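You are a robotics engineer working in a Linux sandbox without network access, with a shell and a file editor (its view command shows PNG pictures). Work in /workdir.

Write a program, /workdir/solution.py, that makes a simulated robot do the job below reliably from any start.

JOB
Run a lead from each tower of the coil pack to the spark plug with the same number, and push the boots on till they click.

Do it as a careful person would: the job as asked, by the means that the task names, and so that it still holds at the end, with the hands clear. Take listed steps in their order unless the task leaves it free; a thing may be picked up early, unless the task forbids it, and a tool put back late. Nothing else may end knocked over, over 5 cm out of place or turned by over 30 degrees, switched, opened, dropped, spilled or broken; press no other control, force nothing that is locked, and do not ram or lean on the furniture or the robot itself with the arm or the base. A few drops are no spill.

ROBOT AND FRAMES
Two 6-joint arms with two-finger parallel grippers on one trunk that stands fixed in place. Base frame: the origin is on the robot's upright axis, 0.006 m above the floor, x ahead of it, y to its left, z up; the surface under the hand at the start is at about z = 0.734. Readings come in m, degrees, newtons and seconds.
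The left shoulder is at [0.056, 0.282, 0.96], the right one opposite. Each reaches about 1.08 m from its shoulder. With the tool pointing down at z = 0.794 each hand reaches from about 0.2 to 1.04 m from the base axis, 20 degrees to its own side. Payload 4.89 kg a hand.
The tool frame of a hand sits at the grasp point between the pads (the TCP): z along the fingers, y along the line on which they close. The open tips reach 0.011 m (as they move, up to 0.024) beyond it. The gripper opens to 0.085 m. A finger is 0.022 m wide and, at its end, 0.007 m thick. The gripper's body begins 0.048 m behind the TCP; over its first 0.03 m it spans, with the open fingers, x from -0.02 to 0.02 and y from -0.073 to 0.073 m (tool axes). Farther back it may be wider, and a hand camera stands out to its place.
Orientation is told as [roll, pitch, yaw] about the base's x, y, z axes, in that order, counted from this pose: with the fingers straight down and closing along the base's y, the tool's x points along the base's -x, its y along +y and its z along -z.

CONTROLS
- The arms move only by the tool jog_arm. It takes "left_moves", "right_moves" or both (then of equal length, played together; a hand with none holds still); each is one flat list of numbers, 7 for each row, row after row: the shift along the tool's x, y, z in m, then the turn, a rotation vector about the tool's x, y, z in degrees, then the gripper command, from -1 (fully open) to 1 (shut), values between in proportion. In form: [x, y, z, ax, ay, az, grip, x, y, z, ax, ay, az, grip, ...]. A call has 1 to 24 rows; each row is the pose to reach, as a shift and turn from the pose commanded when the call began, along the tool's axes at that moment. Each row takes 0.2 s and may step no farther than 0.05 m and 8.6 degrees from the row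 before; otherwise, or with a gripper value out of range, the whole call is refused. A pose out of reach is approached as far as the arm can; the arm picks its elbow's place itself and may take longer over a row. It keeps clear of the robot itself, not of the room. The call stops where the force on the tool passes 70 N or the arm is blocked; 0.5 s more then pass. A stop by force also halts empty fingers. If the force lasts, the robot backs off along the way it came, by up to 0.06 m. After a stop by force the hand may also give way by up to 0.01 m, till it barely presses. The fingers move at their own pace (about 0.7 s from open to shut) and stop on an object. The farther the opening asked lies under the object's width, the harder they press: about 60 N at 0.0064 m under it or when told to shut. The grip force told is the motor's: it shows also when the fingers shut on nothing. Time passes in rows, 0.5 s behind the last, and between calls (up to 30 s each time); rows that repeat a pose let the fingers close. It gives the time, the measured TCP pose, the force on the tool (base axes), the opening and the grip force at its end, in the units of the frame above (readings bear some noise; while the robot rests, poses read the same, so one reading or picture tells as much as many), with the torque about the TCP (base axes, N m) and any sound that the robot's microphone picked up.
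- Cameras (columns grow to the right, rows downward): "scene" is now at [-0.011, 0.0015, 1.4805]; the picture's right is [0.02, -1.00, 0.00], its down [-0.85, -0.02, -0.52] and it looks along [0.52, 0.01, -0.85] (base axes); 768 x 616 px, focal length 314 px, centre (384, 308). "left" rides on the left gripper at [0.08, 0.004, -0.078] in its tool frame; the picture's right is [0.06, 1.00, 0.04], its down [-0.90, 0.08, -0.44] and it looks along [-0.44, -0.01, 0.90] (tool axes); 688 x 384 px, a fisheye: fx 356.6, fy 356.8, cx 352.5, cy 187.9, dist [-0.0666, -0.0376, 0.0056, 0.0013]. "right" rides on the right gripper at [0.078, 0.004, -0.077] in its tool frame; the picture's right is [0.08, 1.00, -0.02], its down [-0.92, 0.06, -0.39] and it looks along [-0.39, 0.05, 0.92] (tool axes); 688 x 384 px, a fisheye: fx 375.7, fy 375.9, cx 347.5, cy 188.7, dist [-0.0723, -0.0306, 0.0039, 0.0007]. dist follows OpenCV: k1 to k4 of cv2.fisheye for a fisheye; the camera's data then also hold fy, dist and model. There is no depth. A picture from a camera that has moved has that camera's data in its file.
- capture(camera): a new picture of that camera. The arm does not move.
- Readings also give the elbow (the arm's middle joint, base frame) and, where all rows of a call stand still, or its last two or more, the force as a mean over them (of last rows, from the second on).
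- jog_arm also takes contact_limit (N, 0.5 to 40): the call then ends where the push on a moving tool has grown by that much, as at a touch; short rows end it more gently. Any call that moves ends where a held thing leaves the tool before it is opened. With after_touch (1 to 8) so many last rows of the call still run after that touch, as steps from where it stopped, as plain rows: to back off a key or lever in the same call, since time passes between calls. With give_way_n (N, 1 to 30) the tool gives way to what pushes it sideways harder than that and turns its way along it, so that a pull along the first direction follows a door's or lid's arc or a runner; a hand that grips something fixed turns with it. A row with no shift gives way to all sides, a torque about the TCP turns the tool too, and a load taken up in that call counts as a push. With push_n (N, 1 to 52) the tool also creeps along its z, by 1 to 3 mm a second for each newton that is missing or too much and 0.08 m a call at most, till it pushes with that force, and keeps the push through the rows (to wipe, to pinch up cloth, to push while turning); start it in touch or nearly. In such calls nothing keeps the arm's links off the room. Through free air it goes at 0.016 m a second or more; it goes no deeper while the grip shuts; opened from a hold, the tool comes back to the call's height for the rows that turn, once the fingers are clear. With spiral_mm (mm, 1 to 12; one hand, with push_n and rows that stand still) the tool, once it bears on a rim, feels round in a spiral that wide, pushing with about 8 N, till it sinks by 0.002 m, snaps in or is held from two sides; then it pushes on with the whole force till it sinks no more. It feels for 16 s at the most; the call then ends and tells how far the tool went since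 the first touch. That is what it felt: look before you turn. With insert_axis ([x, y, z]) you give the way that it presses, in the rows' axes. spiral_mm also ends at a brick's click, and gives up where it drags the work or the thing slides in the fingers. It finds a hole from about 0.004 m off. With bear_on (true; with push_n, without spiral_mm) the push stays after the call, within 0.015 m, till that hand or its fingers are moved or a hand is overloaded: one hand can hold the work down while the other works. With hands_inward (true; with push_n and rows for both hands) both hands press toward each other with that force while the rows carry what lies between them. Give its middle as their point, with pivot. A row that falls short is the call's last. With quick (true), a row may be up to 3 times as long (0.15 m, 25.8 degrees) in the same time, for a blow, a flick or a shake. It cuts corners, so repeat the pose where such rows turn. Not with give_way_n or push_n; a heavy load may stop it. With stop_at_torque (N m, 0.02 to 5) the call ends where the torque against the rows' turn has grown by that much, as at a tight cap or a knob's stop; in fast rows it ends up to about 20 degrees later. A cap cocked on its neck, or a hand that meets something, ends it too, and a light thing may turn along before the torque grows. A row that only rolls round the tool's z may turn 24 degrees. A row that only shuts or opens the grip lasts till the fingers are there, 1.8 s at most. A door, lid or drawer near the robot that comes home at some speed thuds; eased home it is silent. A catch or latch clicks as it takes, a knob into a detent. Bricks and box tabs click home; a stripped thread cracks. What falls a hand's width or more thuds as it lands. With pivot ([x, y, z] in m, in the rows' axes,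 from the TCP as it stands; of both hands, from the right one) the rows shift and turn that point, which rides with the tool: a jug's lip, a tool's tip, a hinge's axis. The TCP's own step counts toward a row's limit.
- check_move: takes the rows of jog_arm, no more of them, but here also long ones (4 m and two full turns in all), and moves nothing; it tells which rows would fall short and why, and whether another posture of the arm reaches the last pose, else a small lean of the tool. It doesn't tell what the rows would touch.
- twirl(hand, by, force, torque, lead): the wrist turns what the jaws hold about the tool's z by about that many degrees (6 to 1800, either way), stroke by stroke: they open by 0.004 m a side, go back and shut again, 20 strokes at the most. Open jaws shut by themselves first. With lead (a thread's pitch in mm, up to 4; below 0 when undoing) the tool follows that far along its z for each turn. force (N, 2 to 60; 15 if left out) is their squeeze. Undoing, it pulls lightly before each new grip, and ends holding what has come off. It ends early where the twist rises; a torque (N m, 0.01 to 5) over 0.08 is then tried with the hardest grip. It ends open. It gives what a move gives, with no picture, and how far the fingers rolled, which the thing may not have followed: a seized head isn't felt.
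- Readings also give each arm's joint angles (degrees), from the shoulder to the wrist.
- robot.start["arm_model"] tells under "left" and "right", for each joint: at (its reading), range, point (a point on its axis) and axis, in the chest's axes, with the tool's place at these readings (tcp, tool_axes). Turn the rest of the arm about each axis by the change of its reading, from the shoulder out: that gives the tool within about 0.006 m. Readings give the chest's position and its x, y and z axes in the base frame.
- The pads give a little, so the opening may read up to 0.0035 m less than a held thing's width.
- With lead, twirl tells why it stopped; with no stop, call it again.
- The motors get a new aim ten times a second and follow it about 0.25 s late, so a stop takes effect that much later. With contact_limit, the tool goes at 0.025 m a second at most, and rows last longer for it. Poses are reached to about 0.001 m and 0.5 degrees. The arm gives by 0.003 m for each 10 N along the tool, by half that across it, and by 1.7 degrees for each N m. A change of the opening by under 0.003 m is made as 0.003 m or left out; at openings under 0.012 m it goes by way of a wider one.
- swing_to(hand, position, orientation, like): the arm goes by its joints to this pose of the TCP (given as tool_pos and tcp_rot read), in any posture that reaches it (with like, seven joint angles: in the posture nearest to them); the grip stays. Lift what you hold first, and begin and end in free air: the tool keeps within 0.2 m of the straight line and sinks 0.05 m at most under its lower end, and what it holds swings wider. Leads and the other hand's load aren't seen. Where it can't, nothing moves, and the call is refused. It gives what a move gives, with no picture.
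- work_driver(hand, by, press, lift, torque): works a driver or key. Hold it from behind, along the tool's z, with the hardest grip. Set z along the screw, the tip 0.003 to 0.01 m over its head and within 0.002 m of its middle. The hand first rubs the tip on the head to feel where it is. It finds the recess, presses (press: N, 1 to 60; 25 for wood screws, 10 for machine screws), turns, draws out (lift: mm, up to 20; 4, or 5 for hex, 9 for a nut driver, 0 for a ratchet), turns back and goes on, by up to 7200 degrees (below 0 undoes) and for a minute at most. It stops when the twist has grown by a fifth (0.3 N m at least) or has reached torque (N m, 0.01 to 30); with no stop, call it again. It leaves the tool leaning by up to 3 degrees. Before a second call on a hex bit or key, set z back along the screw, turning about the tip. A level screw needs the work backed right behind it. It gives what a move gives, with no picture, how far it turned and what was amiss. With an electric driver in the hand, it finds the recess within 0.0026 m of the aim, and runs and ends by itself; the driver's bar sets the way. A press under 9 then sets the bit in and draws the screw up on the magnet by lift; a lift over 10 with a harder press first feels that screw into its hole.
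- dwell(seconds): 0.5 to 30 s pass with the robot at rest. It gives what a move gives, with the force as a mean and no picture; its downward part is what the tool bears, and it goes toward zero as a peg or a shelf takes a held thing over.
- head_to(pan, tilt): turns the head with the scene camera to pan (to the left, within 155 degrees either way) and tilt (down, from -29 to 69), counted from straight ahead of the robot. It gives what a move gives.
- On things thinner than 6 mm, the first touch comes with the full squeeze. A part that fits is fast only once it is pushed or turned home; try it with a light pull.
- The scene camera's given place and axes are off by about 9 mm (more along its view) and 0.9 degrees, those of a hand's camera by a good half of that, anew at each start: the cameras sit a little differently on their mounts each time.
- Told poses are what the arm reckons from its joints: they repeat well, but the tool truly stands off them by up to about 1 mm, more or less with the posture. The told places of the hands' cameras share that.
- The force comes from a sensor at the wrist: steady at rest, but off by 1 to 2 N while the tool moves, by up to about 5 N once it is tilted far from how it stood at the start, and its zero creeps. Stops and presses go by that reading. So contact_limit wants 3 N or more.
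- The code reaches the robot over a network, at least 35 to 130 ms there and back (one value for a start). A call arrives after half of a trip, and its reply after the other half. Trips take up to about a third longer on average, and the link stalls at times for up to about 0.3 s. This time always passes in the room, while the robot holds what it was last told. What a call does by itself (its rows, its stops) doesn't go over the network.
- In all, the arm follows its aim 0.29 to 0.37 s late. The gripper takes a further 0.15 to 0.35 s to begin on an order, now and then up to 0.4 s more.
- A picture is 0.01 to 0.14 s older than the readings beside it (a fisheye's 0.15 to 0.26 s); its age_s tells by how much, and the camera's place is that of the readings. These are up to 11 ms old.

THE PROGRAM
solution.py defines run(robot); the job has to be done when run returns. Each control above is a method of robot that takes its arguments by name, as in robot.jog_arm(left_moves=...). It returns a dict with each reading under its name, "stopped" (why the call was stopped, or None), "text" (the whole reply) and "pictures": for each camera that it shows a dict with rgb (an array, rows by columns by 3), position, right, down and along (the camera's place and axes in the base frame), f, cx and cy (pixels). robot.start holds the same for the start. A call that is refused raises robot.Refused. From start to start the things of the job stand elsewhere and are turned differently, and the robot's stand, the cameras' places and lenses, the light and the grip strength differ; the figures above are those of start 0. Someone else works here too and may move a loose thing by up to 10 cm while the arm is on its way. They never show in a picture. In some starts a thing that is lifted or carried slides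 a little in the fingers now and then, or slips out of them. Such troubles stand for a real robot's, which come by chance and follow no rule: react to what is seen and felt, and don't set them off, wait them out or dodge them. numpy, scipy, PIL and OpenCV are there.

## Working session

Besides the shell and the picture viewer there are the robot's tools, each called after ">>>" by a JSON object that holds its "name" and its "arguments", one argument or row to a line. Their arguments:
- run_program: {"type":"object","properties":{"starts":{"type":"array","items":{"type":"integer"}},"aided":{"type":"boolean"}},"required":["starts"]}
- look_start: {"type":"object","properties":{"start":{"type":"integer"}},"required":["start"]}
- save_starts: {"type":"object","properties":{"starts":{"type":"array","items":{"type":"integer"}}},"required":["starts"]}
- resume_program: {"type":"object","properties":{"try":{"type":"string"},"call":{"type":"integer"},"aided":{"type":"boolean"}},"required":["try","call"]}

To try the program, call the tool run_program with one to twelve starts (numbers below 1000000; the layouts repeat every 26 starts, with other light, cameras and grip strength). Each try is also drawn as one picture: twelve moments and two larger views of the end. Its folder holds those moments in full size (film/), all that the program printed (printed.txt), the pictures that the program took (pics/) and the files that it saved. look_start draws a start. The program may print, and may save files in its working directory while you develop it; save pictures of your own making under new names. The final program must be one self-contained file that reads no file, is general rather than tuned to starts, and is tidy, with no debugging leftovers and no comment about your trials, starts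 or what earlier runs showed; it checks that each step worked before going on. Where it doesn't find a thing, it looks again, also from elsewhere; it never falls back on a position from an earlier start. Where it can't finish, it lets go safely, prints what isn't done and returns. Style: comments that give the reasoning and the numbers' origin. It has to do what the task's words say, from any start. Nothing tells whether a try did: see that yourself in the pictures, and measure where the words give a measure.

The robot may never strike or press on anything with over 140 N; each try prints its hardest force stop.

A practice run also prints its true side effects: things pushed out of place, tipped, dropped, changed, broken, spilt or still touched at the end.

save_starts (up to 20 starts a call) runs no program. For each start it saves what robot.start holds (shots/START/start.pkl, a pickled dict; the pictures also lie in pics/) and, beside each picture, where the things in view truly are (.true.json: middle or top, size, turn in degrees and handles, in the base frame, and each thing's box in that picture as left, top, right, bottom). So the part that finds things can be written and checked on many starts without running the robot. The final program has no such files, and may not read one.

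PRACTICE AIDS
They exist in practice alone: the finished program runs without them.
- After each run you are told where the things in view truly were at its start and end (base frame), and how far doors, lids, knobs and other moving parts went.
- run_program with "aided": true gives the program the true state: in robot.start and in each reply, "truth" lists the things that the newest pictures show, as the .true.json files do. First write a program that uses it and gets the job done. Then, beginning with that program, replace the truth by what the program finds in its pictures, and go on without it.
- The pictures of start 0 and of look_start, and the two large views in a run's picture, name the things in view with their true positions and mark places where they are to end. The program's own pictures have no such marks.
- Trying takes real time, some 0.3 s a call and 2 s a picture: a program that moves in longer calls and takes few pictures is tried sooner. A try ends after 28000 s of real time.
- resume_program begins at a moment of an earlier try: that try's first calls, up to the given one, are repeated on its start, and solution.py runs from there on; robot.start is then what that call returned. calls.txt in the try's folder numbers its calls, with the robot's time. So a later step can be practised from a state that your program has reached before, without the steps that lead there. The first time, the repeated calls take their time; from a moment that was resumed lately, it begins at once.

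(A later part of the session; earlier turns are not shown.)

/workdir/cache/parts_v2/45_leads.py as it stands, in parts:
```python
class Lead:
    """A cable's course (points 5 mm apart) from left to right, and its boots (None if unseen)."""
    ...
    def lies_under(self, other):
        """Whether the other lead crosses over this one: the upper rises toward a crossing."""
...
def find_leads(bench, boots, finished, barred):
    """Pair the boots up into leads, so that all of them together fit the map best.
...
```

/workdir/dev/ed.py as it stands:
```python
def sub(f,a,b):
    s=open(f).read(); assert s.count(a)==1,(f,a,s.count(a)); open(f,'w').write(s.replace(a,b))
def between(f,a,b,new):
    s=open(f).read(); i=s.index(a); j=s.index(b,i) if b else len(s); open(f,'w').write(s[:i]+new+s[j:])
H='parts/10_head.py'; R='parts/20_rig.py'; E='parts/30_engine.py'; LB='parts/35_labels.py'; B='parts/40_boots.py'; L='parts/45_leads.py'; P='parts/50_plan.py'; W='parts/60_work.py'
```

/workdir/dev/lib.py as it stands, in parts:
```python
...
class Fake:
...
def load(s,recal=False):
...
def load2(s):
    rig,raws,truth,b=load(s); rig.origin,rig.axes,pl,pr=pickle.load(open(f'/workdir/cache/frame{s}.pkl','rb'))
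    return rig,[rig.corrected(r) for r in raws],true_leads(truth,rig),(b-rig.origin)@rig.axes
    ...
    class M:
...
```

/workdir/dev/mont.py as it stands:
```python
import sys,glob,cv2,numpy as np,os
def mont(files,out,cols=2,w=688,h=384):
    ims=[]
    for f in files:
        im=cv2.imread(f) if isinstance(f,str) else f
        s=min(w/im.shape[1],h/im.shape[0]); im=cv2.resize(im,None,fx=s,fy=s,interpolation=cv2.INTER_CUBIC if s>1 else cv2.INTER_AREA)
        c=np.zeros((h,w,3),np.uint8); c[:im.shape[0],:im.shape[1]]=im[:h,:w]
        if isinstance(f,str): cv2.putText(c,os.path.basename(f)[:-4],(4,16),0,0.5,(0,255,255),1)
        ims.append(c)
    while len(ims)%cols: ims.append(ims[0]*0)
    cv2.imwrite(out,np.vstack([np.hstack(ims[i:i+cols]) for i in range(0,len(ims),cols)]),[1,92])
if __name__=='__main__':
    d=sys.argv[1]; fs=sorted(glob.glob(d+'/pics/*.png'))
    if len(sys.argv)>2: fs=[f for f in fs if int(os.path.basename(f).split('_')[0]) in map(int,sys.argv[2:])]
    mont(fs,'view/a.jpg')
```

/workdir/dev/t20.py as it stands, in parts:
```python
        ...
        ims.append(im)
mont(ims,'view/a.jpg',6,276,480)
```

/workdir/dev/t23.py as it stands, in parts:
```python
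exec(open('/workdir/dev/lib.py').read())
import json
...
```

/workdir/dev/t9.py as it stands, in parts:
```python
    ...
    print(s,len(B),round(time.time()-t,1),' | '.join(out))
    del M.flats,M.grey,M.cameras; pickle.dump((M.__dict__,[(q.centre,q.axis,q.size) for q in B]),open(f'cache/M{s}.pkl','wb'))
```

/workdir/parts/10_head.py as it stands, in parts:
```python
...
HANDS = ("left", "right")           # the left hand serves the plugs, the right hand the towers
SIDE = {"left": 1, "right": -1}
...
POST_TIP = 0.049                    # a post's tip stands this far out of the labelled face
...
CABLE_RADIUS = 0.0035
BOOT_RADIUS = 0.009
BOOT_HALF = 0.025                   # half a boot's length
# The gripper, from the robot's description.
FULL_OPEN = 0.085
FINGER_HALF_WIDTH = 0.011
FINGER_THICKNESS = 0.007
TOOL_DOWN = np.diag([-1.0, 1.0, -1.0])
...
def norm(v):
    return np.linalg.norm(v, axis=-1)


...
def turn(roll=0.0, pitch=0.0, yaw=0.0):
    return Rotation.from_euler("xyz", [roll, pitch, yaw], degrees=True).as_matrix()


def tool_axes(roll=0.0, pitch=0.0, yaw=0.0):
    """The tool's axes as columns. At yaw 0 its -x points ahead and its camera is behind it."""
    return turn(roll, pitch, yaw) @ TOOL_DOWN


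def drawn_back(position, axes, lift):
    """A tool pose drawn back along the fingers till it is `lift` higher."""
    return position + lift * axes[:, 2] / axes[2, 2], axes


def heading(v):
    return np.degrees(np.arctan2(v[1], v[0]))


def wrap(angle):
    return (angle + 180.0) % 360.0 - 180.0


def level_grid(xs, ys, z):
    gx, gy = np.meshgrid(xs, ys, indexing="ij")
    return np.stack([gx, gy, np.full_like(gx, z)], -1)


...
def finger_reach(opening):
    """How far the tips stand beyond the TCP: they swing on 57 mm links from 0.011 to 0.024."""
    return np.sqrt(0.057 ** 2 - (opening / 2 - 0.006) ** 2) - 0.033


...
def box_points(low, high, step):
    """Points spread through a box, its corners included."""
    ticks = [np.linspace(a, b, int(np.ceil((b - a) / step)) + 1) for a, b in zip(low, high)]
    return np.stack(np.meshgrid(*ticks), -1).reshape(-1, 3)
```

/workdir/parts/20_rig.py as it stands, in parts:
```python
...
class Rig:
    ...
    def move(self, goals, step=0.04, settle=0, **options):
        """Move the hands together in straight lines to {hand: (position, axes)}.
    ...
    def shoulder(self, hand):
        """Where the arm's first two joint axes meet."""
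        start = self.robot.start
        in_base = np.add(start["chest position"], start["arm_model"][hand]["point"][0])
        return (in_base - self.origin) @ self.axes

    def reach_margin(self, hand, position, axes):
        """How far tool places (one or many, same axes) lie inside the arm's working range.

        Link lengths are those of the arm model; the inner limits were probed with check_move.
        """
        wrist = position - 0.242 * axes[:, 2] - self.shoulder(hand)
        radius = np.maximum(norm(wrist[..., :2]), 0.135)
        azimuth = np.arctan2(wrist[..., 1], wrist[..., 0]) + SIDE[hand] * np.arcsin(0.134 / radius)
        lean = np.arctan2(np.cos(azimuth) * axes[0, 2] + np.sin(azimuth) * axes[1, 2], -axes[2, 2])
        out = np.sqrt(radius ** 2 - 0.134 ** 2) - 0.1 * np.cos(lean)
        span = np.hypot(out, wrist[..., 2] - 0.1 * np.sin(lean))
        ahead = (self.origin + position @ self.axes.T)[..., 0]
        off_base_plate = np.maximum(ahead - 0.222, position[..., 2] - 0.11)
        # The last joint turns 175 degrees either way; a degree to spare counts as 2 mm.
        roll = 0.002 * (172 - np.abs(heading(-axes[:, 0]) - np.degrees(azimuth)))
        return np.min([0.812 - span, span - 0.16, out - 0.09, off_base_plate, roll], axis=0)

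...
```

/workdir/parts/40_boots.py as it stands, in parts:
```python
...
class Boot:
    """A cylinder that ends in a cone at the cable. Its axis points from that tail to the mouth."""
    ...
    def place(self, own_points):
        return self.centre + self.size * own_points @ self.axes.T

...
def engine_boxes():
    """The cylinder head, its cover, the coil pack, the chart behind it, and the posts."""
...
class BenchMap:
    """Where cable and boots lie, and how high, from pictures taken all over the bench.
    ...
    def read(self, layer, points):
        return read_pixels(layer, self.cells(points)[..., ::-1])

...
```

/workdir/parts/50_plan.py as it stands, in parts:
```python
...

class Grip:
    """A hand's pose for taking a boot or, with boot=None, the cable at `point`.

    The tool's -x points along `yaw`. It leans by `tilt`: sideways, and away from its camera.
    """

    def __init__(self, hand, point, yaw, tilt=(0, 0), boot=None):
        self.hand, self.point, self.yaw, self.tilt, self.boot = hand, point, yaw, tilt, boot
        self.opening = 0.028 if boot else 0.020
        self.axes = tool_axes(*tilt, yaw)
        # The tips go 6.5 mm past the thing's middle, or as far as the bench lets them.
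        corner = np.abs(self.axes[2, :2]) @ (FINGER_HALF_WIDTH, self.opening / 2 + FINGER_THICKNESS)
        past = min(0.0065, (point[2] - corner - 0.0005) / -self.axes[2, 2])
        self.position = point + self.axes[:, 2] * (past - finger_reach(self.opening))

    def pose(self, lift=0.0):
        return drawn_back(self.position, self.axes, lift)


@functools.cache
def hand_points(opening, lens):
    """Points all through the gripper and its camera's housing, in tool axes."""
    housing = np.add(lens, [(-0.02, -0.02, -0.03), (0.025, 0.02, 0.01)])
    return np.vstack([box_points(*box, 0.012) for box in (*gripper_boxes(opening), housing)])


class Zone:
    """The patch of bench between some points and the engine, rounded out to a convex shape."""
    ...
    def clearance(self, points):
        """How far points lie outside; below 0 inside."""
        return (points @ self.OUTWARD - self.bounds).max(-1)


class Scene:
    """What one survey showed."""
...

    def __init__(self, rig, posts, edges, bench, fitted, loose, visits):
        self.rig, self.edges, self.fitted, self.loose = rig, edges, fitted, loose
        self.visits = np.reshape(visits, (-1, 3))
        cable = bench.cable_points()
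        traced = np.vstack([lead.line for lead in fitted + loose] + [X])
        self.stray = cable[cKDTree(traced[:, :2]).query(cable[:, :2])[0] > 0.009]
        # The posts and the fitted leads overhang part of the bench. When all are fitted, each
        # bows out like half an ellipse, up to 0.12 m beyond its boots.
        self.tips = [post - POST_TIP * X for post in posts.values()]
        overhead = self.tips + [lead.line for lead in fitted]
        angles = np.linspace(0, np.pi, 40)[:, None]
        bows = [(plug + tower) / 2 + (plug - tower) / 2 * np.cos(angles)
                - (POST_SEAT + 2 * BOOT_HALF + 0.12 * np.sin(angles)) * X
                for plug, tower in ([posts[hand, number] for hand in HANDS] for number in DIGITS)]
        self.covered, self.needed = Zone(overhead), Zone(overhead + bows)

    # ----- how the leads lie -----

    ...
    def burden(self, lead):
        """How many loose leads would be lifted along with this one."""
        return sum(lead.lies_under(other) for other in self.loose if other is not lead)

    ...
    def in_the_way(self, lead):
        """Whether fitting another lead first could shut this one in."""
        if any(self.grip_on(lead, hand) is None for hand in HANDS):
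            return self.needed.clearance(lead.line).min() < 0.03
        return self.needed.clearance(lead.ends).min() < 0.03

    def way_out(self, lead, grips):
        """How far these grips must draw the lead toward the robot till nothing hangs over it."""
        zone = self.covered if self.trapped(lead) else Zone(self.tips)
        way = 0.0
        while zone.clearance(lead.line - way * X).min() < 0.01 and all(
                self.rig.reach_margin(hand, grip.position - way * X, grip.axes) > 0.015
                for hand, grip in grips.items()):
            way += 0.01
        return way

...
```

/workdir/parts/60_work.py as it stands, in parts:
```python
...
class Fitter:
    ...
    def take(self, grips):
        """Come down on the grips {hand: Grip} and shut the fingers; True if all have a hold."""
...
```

View /workdir/runs/020_start44/film.png

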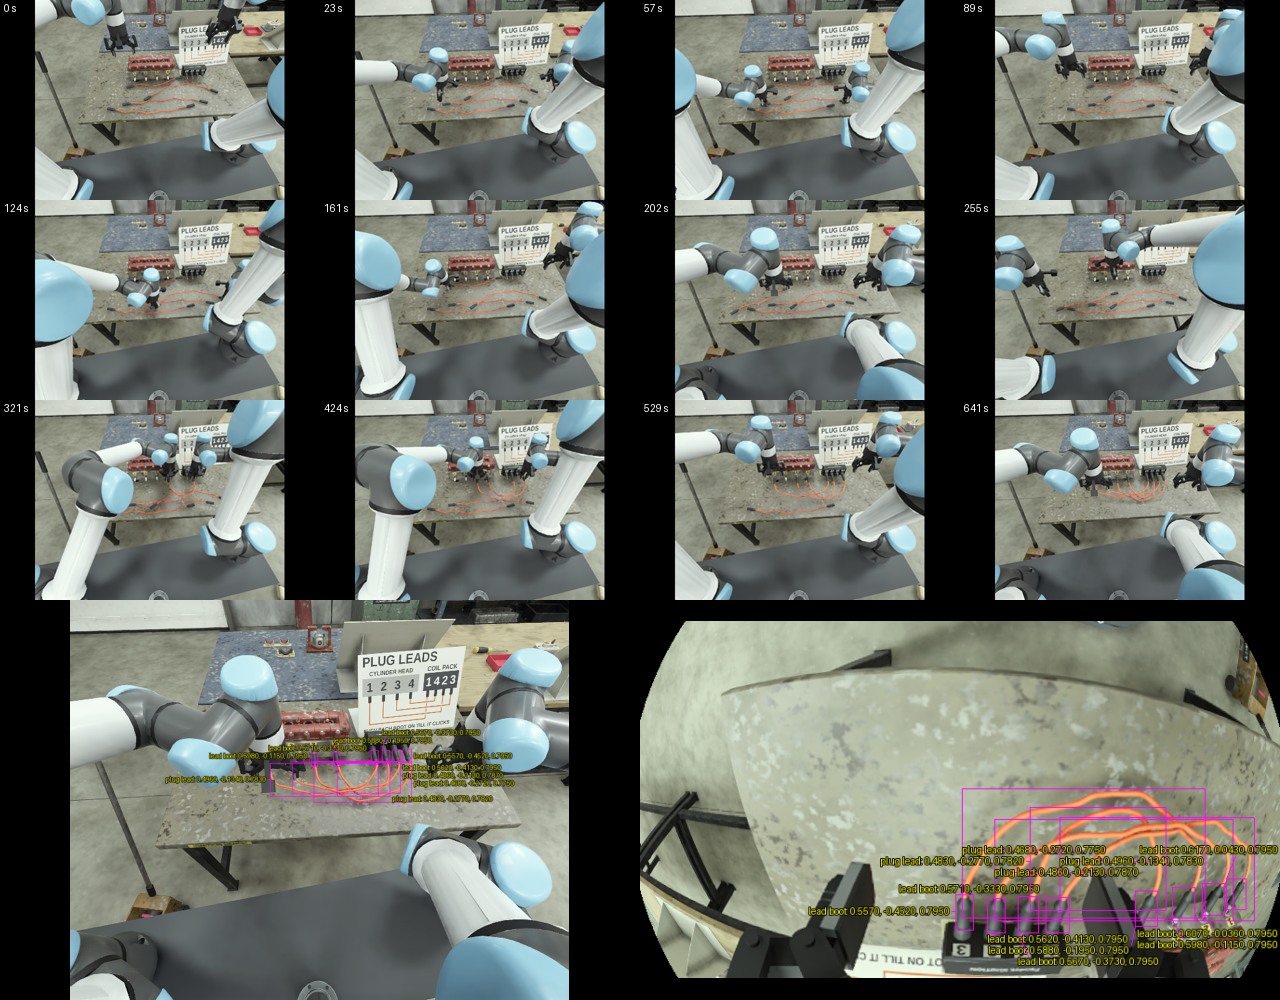

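```bash
cd /workdir && rm -rf cache/parts_v3 && cp -r parts cache/parts_v3 && cat > /tmp/e.py <<'EOF'
exec(open('dev/ed.py').read())
sub(H,'''FULL_OPEN = 0.085
''','''FULL_OPEN = 0.085
RELEASE_OPEN = 2 * BOOT_HALF + 0.006    # no boot can wedge itself askew in this opening
''')
sub(H,'''def heading(v):''','''def raised(poses, by):
    return {hand: (position + by * Z, axes) for hand, (position, axes) in poses.items()}


def heading(v):''')
sub(R,'''        ahead = (self.origin + position @ self.axes.T)[..., 0]
        off_base_plate = np.maximum(ahead - 0.222, position[..., 2] - 0.11)
''','''        # Low down, the knuckles, the body and the camera have to stay ahead of the base plate.
        bulges = np.array([(0, 0.066, -0.06), (0, -0.066, -0.06), (-0.053, 0, -0.08),
                           (0.105, 0, -0.07)]) @ axes.T
        ahead = self.origin[0] + position @ self.axes[0] + (bulges @ self.axes[0]).min()
        off_base_plate = np.maximum(ahead - 0.152, position[..., 2] - 0.11)
''')
between(P,'class Grip:','@functools.cache\ndef hand_points','''class Grip:
    """A hand's pose for taking a boot or, with boot=None, the cable at `point`.

    The thing runs along `yaw`, and so does the tool's -x. From there the tool is turned by `tilt`:
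    it leans sideways, leans away from its camera, and stands askew.
    """

    def __init__(self, hand, point, yaw, tilt=(0, 0, 0), boot=None):
        self.hand, self.point, self.yaw, self.tilt, self.boot = hand, point, yaw, tilt, boot
        self.axes = tool_axes(*np.add(tilt, (0, 0, yaw)))
        self.opening = (0.025 if boot else 0.016) \\
            + 2 * FINGER_HALF_WIDTH * abs(np.tan(np.radians(tilt[2])))
        # The tips go 6.5 mm past the thing's middle, or as far as the bench lets them.
        corner = np.abs(self.axes[2, :2]) @ (FINGER_HALF_WIDTH, self.opening / 2 + FINGER_THICKNESS)
        past = min(0.0065, (point[2] - max(corner, 0.0005)) / -self.axes[2, 2])
        self.position = point + self.axes[:, 2] * (past - finger_reach(self.opening))

    def pose(self, lift=0.0):
        return drawn_back(self.position, self.axes, lift)

    def pose_at(self, place, swing):
        """The pose that holds the thing over another place, turned, with a boot 3 mm in the air."""
        point = np.r_[place[:2], BOOT_RADIUS + 0.003]
        return point + turn(yaw=swing) @ (self.position - self.point), turn(yaw=swing) @ self.axes


''')
sub(P,'''    def __init__(self, rig, posts, edges, bench, fitted, loose, visits):
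        self.rig, self.edges, self.fitted, self.loose = rig, edges, fitted, loose
        self.visits = np.reshape(visits, (-1, 3))
''','''    def __init__(self, rig, posts, edges, bench, fitted, loose, misses):
        self.rig, self.edges, self.fitted, self.loose = rig, edges, fitted, loose
        self.misses = np.reshape(misses, (-1, 3))
''')
sub(P,'''Zone(overhead), Zone(overhead + bows)
''','''Zone(overhead), Zone(overhead + bows)
        self.waiting = [lead for lead in loose if self.in_the_way(lead)]
''')
between(P,'    def way_out(self',None,'''    def way_out(self, lead, grip):
        """How far a hand draws the lead toward the robot, so that nothing hangs over it."""
        zone = self.covered if self.trapped(lead) else Zone(self.tips)
        way = 0.0
        while zone.clearance(lead.line - way * X).min() < 0.025 \\
                and self.rig.reach_margin(grip.hand, grip.position - way * X, grip.axes) > 0.015:
            way += 0.01
        return way

    # ----- taking hold -----

    def misses_near(self, point):
        return np.sum(norm(self.misses - point) < 0.02)

    def reachable(self, hand, position, axes, opening):
        """Whether the arm gets there with gripper and camera 4 mm clear of the engine."""
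        way_in = np.array([drawn_back(position, axes, lift)[0] for lift in (0, 0.03, 0.06, 0.1)])
        if self.rig.reach_margin(hand, way_in, axes).min() < 0.004:
            return False
        low, high = engine_boxes().swapaxes(0, 1)
        own_points = hand_points(opening, tuple(self.rig.told_mount[hand].pos)) @ axes.T
        for points in way_in[:, None] + own_points:
            points = points[points[:, 0] > -POST_TIP - 0.004, None]
            if np.all((points > low - 0.004) & (points < high + 0.004), axis=-1).any():
                return False
        return True

    def crowded(self, grip, obstacles):
        """Whether a finger would land on other cable, or a hanging cable be lifted along."""
        along, across, _ = np.abs((obstacles - grip.point) @ turn(yaw=grip.yaw)).T
        under = (along < FINGER_HALF_WIDTH + CABLE_RADIUS + 0.001) \\
            & (across < grip.opening / 2 + FINGER_THICKNESS + CABLE_RADIUS) \\
            & (obstacles[:, 2] > grip.point[2] - 0.012)
        over = (along < 0.03) & (across < 0.035) \\
            & (obstacles[:, 2] > max(self.LOOP_HEIGHT, grip.point[2]))
        return np.sum(under | over) > 1

    def grip_on(self, lead, hand):
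        """The grip by which the hand can fit its end of the lead, other leads apart; or None."""
        boot = lead.boots[hand]
        if boot is None or abs(boot.axis[2]) > 0.25 or self.misses_near(boot.centre) >= 2 \\
                or abs(heading(boot.axis) - 90 * SIDE[hand]) > 100 \\
                or self.covered.clearance(boot.centre) < 0 and self.trapped(lead):
            return None
        grip = Grip(hand, boot.centre, heading(boot.axis), boot=boot)
        return grip if self.reachable(hand, *grip.pose(), grip.opening) else None

    def fitting_grips(self, lead):
        """{hand: grip} on both boots, if the lead can be fitted as it lies; else None."""
        grips, obstacles = {hand: self.grip_on(lead, hand) for hand in HANDS}, self.obstacles(lead)
        free = all(grip and not self.crowded(grip, obstacles) for grip in grips.values())
        return grips if free and side_by_side(grips) else None

    def handle_for(self, lead, hand):
        """(strain, grip): the hand's best hold on a lead, as near its own end as can be."""
        course = lead.course[::SIDE[hand]]
        spots = [(0.04 + 0.005 * k, course[k], heading(course[k - 3] - course[k + 3]), None)
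                 for k in range(4, len(course) - 4)]
        spots += [(0.0 if end == hand else lead.length, boot.centre, heading(boot.axis), boot)
                  for end, boot in lead.boots.items() if boot]
        obstacles, trapped, options = self.obstacles(lead), self.trapped(lead), []
        for distance, point, yaw, boot in spots:
            strain = distance + 0.15 * self.misses_near(point) \\
                + 0.5 * self.crowded(Grip(hand, point, yaw, boot=boot), obstacles) \\
                + 0.5 * (trapped and self.covered.clearance(point) < 0.02)
            # Reaching over 0.45 m across, the arms would begin to meet.
            strain += max(0.0, SIDE[hand] * (self.rig.shoulder(hand) - point)[1] - 0.45)
            # At a greater lean one finger meets the bench before the other pad has a hold.
            leans = np.multiply((0, 1, -1, 2, -2), 9 if boot else 4.5)
            options += [(strain + 0.003 * np.abs(tilt).sum() + 0.01 * (way * SIDE[hand] < 0),
                         point, way, tilt, boot)
                        for way in (yaw, wrap(yaw + 180))
                        for tilt in itertools.product(leans, (0, 10, 20, 30), (0, 15, -15))]
        for strain, *hold in sorted(options, key=lambda option: option[0]):
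            grip = Grip(hand, *hold)
            if self.reachable(hand, *grip.pose(), grip.opening):
                return strain, grip
        return np.inf, None

    def handles(self, lead):
        """(cost, grips) for each way to move a lead that can't be fitted as it lies."""
        strains, grips = zip(*(self.handle_for(lead, hand) for hand in HANDS))
        if all(grips) and side_by_side(dict(zip(HANDS, grips))):
            yield 0.2 * sum(strains), dict(zip(HANDS, grips))
        # With one hand, the rest of the lead goes where it will; that is a last resort.
        yield from ((0.15 + 0.2 * strain, {grip.hand: grip})
                    for strain, grip in zip(strains, grips) if grip)

    # ----- finding room -----

    def drawback(self, lead, places, zone):
        """By how much (m) each of many places of a lead falls short of leaving it free to take.

        A place is given by the two boots' centres, followed by points along the cable.
        """
        front, right = self.edges
        x, y, _ = places.T
        others = [other for other in self.loose if other is not lead]
        cables, boots, waiting = (
            cKDTree(np.vstack(points + [X])[:, :2]).query(places[..., :2], distance_upper_bound=0.04)[0]
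            for points in ([self.obstacles(lead)], [other.ends for other in others],
                           [other.line for other in others if other in self.waiting]))
        wishes = [-0.3 * np.minimum(zone.clearance(places), 0).mean(1),
                  3 * np.maximum(0.02 - cables, 0).mean(1), 4 * (0.025 - waiting.min(1))]
        needs = [2 * (front + 0.035 - x.min(0)), 2 * (right + 0.04 - y.min(0)),
                 y.max(0) - 0.38, x.max(0) + 0.06, 0.04 - boots.min(1)]
        for k, hand in enumerate(HANDS):
            reach = self.rig.reach_margin(hand, places[:, k] * (1, 1, 0) + 0.026 * Z,
                                          tool_axes(yaw=90 * SIDE[hand]))
            # Lying across, the gripper's body needs 0.07 m of room in front of the posts.
            by_posts = np.min([x[k] + 0.122, 0.22 - y[k], y[k] + 0.45], axis=0)
            needs += [by_posts, 0.03 - reach, 0.05 - zone.clearance(places[:, k]),
                      0.04 - cables[:, k]]
        # Each need has some 15 mm to spare; a shortfall beyond that weighs ever more.
        needs = np.maximum(needs, 0)
        return np.maximum(wishes, 0).sum(0) + (needs + needs ** 2 / 0.015).sum(0)

    def carried(self, lead, grips, shifts, swing):
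        """Places (see drawback) of a lead that two hands lay out straight, for each of many shifts.

        Also returns what each costs, and the hands' poses for no shift.
        """
        spots = [norm(lead.line - grips[hand].point).argmin() for hand in HANDS]
        span = max(0.005 * (spots[1] - spots[0]) - 0.03,
                   norm(grips["left"].point - grips["right"].point))
        along = (len(lead.line) // 2 - np.arange(len(lead.line))) * span / (spots[1] - spots[0])
        line = lead.line.mean(0) * (1, 1, 0) + np.outer(along, turn(yaw=swing) @ Y)
        poses = {hand: grips[hand].pose_at(
            line[k], wrap(90 + swing - heading(lead.line[k - 4] - lead.line[k + 4])))
            for hand, k in zip(HANDS, spots)}
        return shifts[:, None] + np.r_[line[[5, -6]], line[::4]], 0.03 * norm(shifts), poses

    def dragged(self, lead, grips, shifts, swing):
        """Like carried, for a lead that one hand drags. The cost tells how unsure the outcome is.

        A limp lead would trail like a towed cart (a tractrix). This one is stiff, and friction
        bends it back only as far as a cantilever: by about 16 mm at 0.17 m from the fingers.
        """
        (hand, grip), = grips.items()
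        pivot = grip.point * (1, 1, 0)
        arms = np.r_[lead.ends, lead.line[::4]] * (1, 1, 0) - pivot
        length, distance = norm(arms), norm(shifts)[:, None]
        bearing = np.arctan2(arms[:, 1], arms[:, 0])
        askew = bearing - np.arctan2(-shifts[:, 1:2], -shifts[:, :1])
        trail = 2 * np.arctan(np.tan(askew / 2) * np.exp(-distance / (length + 1e-6))) - askew
        limit = 3.2 * length ** 2
        lag = np.clip(np.radians(wrap(np.degrees(trail) - swing)), -limit, limit)
        bearing = bearing + np.radians(swing) + lag
        places = pivot + shifts[:, None] \\
            + length[:, None] * np.dstack([np.cos(bearing), np.sin(bearing), 0 * bearing])
        # A long end that is pushed buckles, to either side, and one that is swung may follow
        # stiffly. Neither must take it over the bench's edge.
        pushed = np.clip(length - norm(arms - shifts[:, None]), 0, None) * (length / 0.3) ** 2
        by_edge = np.minimum(places[..., 0], (pivot + arms)[:, 0]) < self.edges[0] + 0.05
        foremost = (pivot + shifts)[:, 0] + (arms @ turn(yaw=swing)[0]).min()
        doubt = (pushed * (0.3 + 3 * by_edge) + 0.03 * np.abs(lag)).max(1) + 0.08 * distance[:, 0] \\
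            + 3 * np.maximum(self.edges[0] + 0.07 - foremost, 0)
        if self.fitted:
            doubt += np.maximum(0.04 - self.covered.clearance(pivot + shifts), 0)
        return places, doubt, {hand: grip.pose_at(pivot, swing)}

    def room_for(self, lead, grips, zone):
        """The best place outside a zone for a lead held by these grips.

        Returns what that place leaves to be wished, and the hands' poses there.
        """
        shifts = box_points((-0.26, -0.3, 0.0), (0.2, 0.3, 0.0), 0.0101)
        shifts = shifts[norm(shifts) > 0.025]
        foresee = self.carried if len(grips) == 2 else self.dragged
        options = []
        for swing in range(-32, 33, 4):
            places, costs, poses = foresee(lead, grips, shifts, swing)
            # The wrist can't turn on through its limit, which lies half a turn from straight ahead.
            if all(abs(heading(-poses[hand][1][:, 0]) - grip.yaw) < 180
                   for hand, grip in grips.items()):
                options += zip(costs + self.drawback(lead, places, zone), shifts,
                               itertools.repeat(poses))
        for cost, shift, poses in sorted(options, key=lambda option: option[0])[:1500]:
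            poses = {hand: (position + shift, axes) for hand, (position, axes) in poses.items()}
            if all(self.reachable(hand, *pose, RELEASE_OPEN) for hand, pose in poses.items()):
                return cost, poses
        return np.inf, None

    def next_step(self, impatient):
        """(lead, grips, poses): move the lead to these poses, or fit it if there are none.

        A fitted lead hangs low over the bench and would shut in the boots under it. So a lead is
        fitted only when no other is in the way. Till then, the leads that are in the way, or whose
        boots can't be taken, are laid out straight in a free place; the upper ones first.
        """
        grips = {lead: self.fitting_grips(lead) for lead in self.loose}
        ready = sorted(filter(grips.get, self.loose),
                       key=lambda lead: (self.burden(lead), self.needed.clearance(lead.line).mean()))
        log("ready", [(self.loose.index(l), self.burden(l)) for l in ready], "waiting", [self.loose.index(l) for l in self.waiting])
        for lead in ready:
            if impatient or not self.burden(lead) and set(self.waiting) <= {lead}:
                return lead, grips[lead], None
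        moves = []
        for lead in self.loose:
            zone = self.covered if set(self.waiting) <= {lead} else self.needed
            present = self.drawback(lead, np.r_[lead.ends, lead.line[::4]][None], zone)[0]
            for strain, hold in [(0.0, grips[lead])] if grips[lead] else self.handles(lead):
                cost, poses = self.room_for(lead, hold, zone)
                gain = min(present - cost, 0.15) if grips[lead] else 0.15
                if poses and gain > (0.02 if lead in self.waiting else 0.06):
                    moves.append((cost + strain - gain + 0.15 * self.burden(lead), lead, hold, poses))
        log("moves", [(round(m[0], 3), self.loose.index(m[1]), len(m[2])) for m in moves])
        if moves:
            return min(moves, key=lambda move: move[0])[1:]
        return (ready[0], grips[ready[0]], None) if ready else None


''')
sub(P,'''@functools.cache
def hand_points''','''def side_by_side(grips):
    """Whether there is room for both hands at once, with their cameras, from fingers to wrists."""
    return all((grips["left"].pose(lift)[0] - grips["right"].pose(lift)[0])[1] > 0.25
               for lift in (0.0, 0.25))


@functools.cache
def hand_points''')
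EOF
python /tmp/e.py && cat > dev/t10.py <<'EOF'
exec(open('/workdir/dev/lib.py').read())
np.set_printoptions(precision=3,legacy='1.25')
V='-v' in sys.argv
if not V:
    def log(*a): pass
posts={(h,n):np.array([0,y,.06]) for h,ns,ys in (('left',(1,2,3,4),(.12,.04,-.04,-.12)),('right',(1,4,2,3),(-.26,-.3,-.34,-.38))) for n,y in zip(ns,ys)}
ims=[]
def draw(F,sc,txt):
    im=np.zeros((150,430,3),np.uint8); f=lambda p:((np.array([.45,.04])-np.asarray(p)[...,1::-1])*380*8).astype(np.int32)
    g=level_grid(np.arange(-.35,0,.002),np.arange(-.7,.45,.002),0); c=g[np.abs(sc.needed.clearance(g))<.001]; q=f(c)//8; im[q[:,1],q[:,0]]=90
    cv2.line(im,f([sc.edges[0],.45])//8,f([sc.edges[0],-.7])//8,(90,90,90))
    for l in F:
        col=[(255,255,255),(0,255,0),(255,255,0),(255,128,255)][l.k]
        cv2.polylines(im,[f(l.line)],False,col,1,16,3); cv2.polylines(im,[f(l.line[1:9]),f(l.line[-9:-1])],False,col,5,16,3)
    cv2.putText(im,txt,(2,12),0,.42,(0,255,255)); ims.append(im)
def layout(s):
    rig,cams,L,b=load2(s); d,B=pickle.load(open(f'cache/M{s}.pkl','rb')); M=BenchMap.__new__(BenchMap); M.__dict__=d; B=[Boot(c,a,z*1.06) for c,a,z in B]
    _,F=find_leads(M,B,[],lambda a,b:False); edges=np.percentile(b,1,axis=0)[:2]-.012
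    M.cable=M.cable*0
    for k,l in enumerate(F): l.k=k
    return rig,M,F,edges
def lead_from(line):
    return Lead(line[10:-10],[Boot(line[5]*(1,1,0)+.009*Z,line[0]-line[10]),Boot(line[-6]*(1,1,0)+.009*Z,line[-1]-line[-11])])
for s in map(int,[a for a in sys.argv[1:] if a[0]!='-'] if 't10' in sys.argv[0] else []):
    t=time.time(); rig,M,F,edges=layout(s); out=[]
    sc=Scene(rig,posts,edges,M,[],F,[]); und=[(a.k,c.k) for a in F for c in F if a is not c and a.lies_under(c)]; draw(F,sc,f'{s} under {und}')
    drawn=False
    for it in range(14):
        sc=Scene(rig,posts,edges,M,[],F,[]); st=sc.next_step(False)
        if st is None: out.append('STUCK' if F else ''); break
        l,G,P=st
        if P is None:
            if not drawn: draw(F,sc,' '.join(o[:2] for o in out)); drawn=True
            F=[o for o in F if o is not l]; out.append(f'F{l.k}'); continue
        pt={h:P[h][0]+P[h][1]@g.axes.T@(g.point-g.position) for h,g in G.items()}
        if len(G)==1:
            (h,g),=G.items(); q=copy.copy(l); q.line=np.repeat(l.line,4,0)
            line=sc.dragged(q,G,((pt[h]-g.point)*(1,1,0))[None],heading((P[h][1]@g.axes.T)[:,0]))[0][0][2:]
        else:
            k=[norm(l.line-G[h].point).argmin() for h in HANDS]
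            line=pt['left']+np.outer((np.arange(len(l.line))-k[0])/(k[1]-k[0]),pt['right']-pt['left'])
        if V: print('move',[(h,g.point,round(g.yaw),g.tilt,bool(g.boot),pt[h]) for h,g in G.items()])
        line[:,2]=.0035+.001*it+.004
        n=lead_from(line); n.k=l.k
        F=[n if o is l else o for o in F]; out.append(('d' if len(G)==1 else 'P')+str(l.k)+''.join('Bc'[not g.boot]+(str([int(a) for a in g.tilt]).replace(' ','') if any(g.tilt) else '') for g in G.values()))
    if not drawn: draw(F,sc,' '.join(out))
    print(s,round(time.time()-t),und,' '.join(out),flush=True)
if ims: mont(ims,'view/b.jpg' if '-b' in sys.argv else 'view/a.jpg',4,430,150)
EOF
(python dev/t10.py 0 1 2 3 4 5 6 7 8 9 10 11 12 > /tmp/a.txt 2>&1 &  python dev/t10.py -b 13 14 15 16 17 18 19 20 21 22 23 24 25 > /tmp/b.txt 2>&1; wait); cat /tmp/a.txt /tmp/b.txt
```

```text
0 41 [] P3B[18,0,0]B P2BB[-18,0,0] P1BB P0Bc[9,10,0] F0 F1 F3 F2 
1 32 [] P2BB P1BB P3BB P0Bc F0 F2 F1 F3 
2 13 [(1, 2)] P3BB P0B[-18,10,0]c F0 F3 F2 F1 
3 12 [] P2BB P0BB[18,10,0] F0 F1 F3 F2 
4 24 [(0, 3)] P2B[-18,0,0]B d1B F1 F2 F3 F0 
5 35 [(2, 0)] P3BB P1BB[-18,0,0] P2Bc d0c F0 F2 F3 F1 
6 42 [(0, 3), (3, 2)] P1BB P2BB[-18,10,0] P3c[-4,0,0]B[0,10,0] P0Bc[4,0,0] F0 F3 F2 F1 
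7 11 [(0, 1), (2, 1)] P1Bc P0BB F2 F0 F1 F3 
8 22 [] P1BB P3B[0,0,-15]B P0B[-18,20,0]c F0 F3 F2 F1 
9 29 [(2, 1)] P1BB P0B[18,20,0]B d3c[-4,0,0] F3 F1 F0 F2 
10 21 [] P1BB P2B[-18,0,0]B d0c F0 F1 F3 F2 
11 26 [(0, 3)] P1BB P2BB P0Bc P3c[-4,0,0]B F3 F0 F1 F2 
12 24 [(1, 0), (1, 3)] P0BB P1cB d3c F3 F1 F0 F2 
13 27 [] P1BB P2BB[18,0,0] P0Bc F3 F0 F1 F2 
14 17 [] P0Bc d3c F3 F0 F1 F2 
15 11 [] P1BB d2B F2 F0 F1 F3 
16 7 [(1, 3)] P0B[-18,0,0]B[-9,0,0] F2 F0 F3 F1 
17 33 [] P2B[9,10,0]B P1B[-9,30,0]B[9,0,0] d0c F0 F1 F2 F3 
18 27 [] P2cB d0B[-18,10,0] F0 F2 F3 F1 
19 23 [(1, 2), (2, 0), (2, 3), (3, 0), (3, 2)] P0Bc P2BB P3B[-9,0,0]B F3 F2 F0 F1 
20 20 [] P2BB P1BB P0Bc F0 F2 F3 F1 
21 28 [] P2BB[-9,0,0] P1B[-9,0,0]B P0Bc[9,0,0] F0 F1 F3 F2 
22 19 [(2, 0)] P0BB P2BB[18,0,0] F2 F0 F3 P1B[9,0,0]B F1 
23 9 [(0, 3)] P2BB F3 F0 F2 P1BB[-9,0,0] F1 
24 29 [] P3BB P0BB P1c[-9,0,0]B F1 F0 F3 P2BB[-9,0,0] F2 
25 19 [] P2BB P3BB P0cB F0 F2 F3 F1 
```

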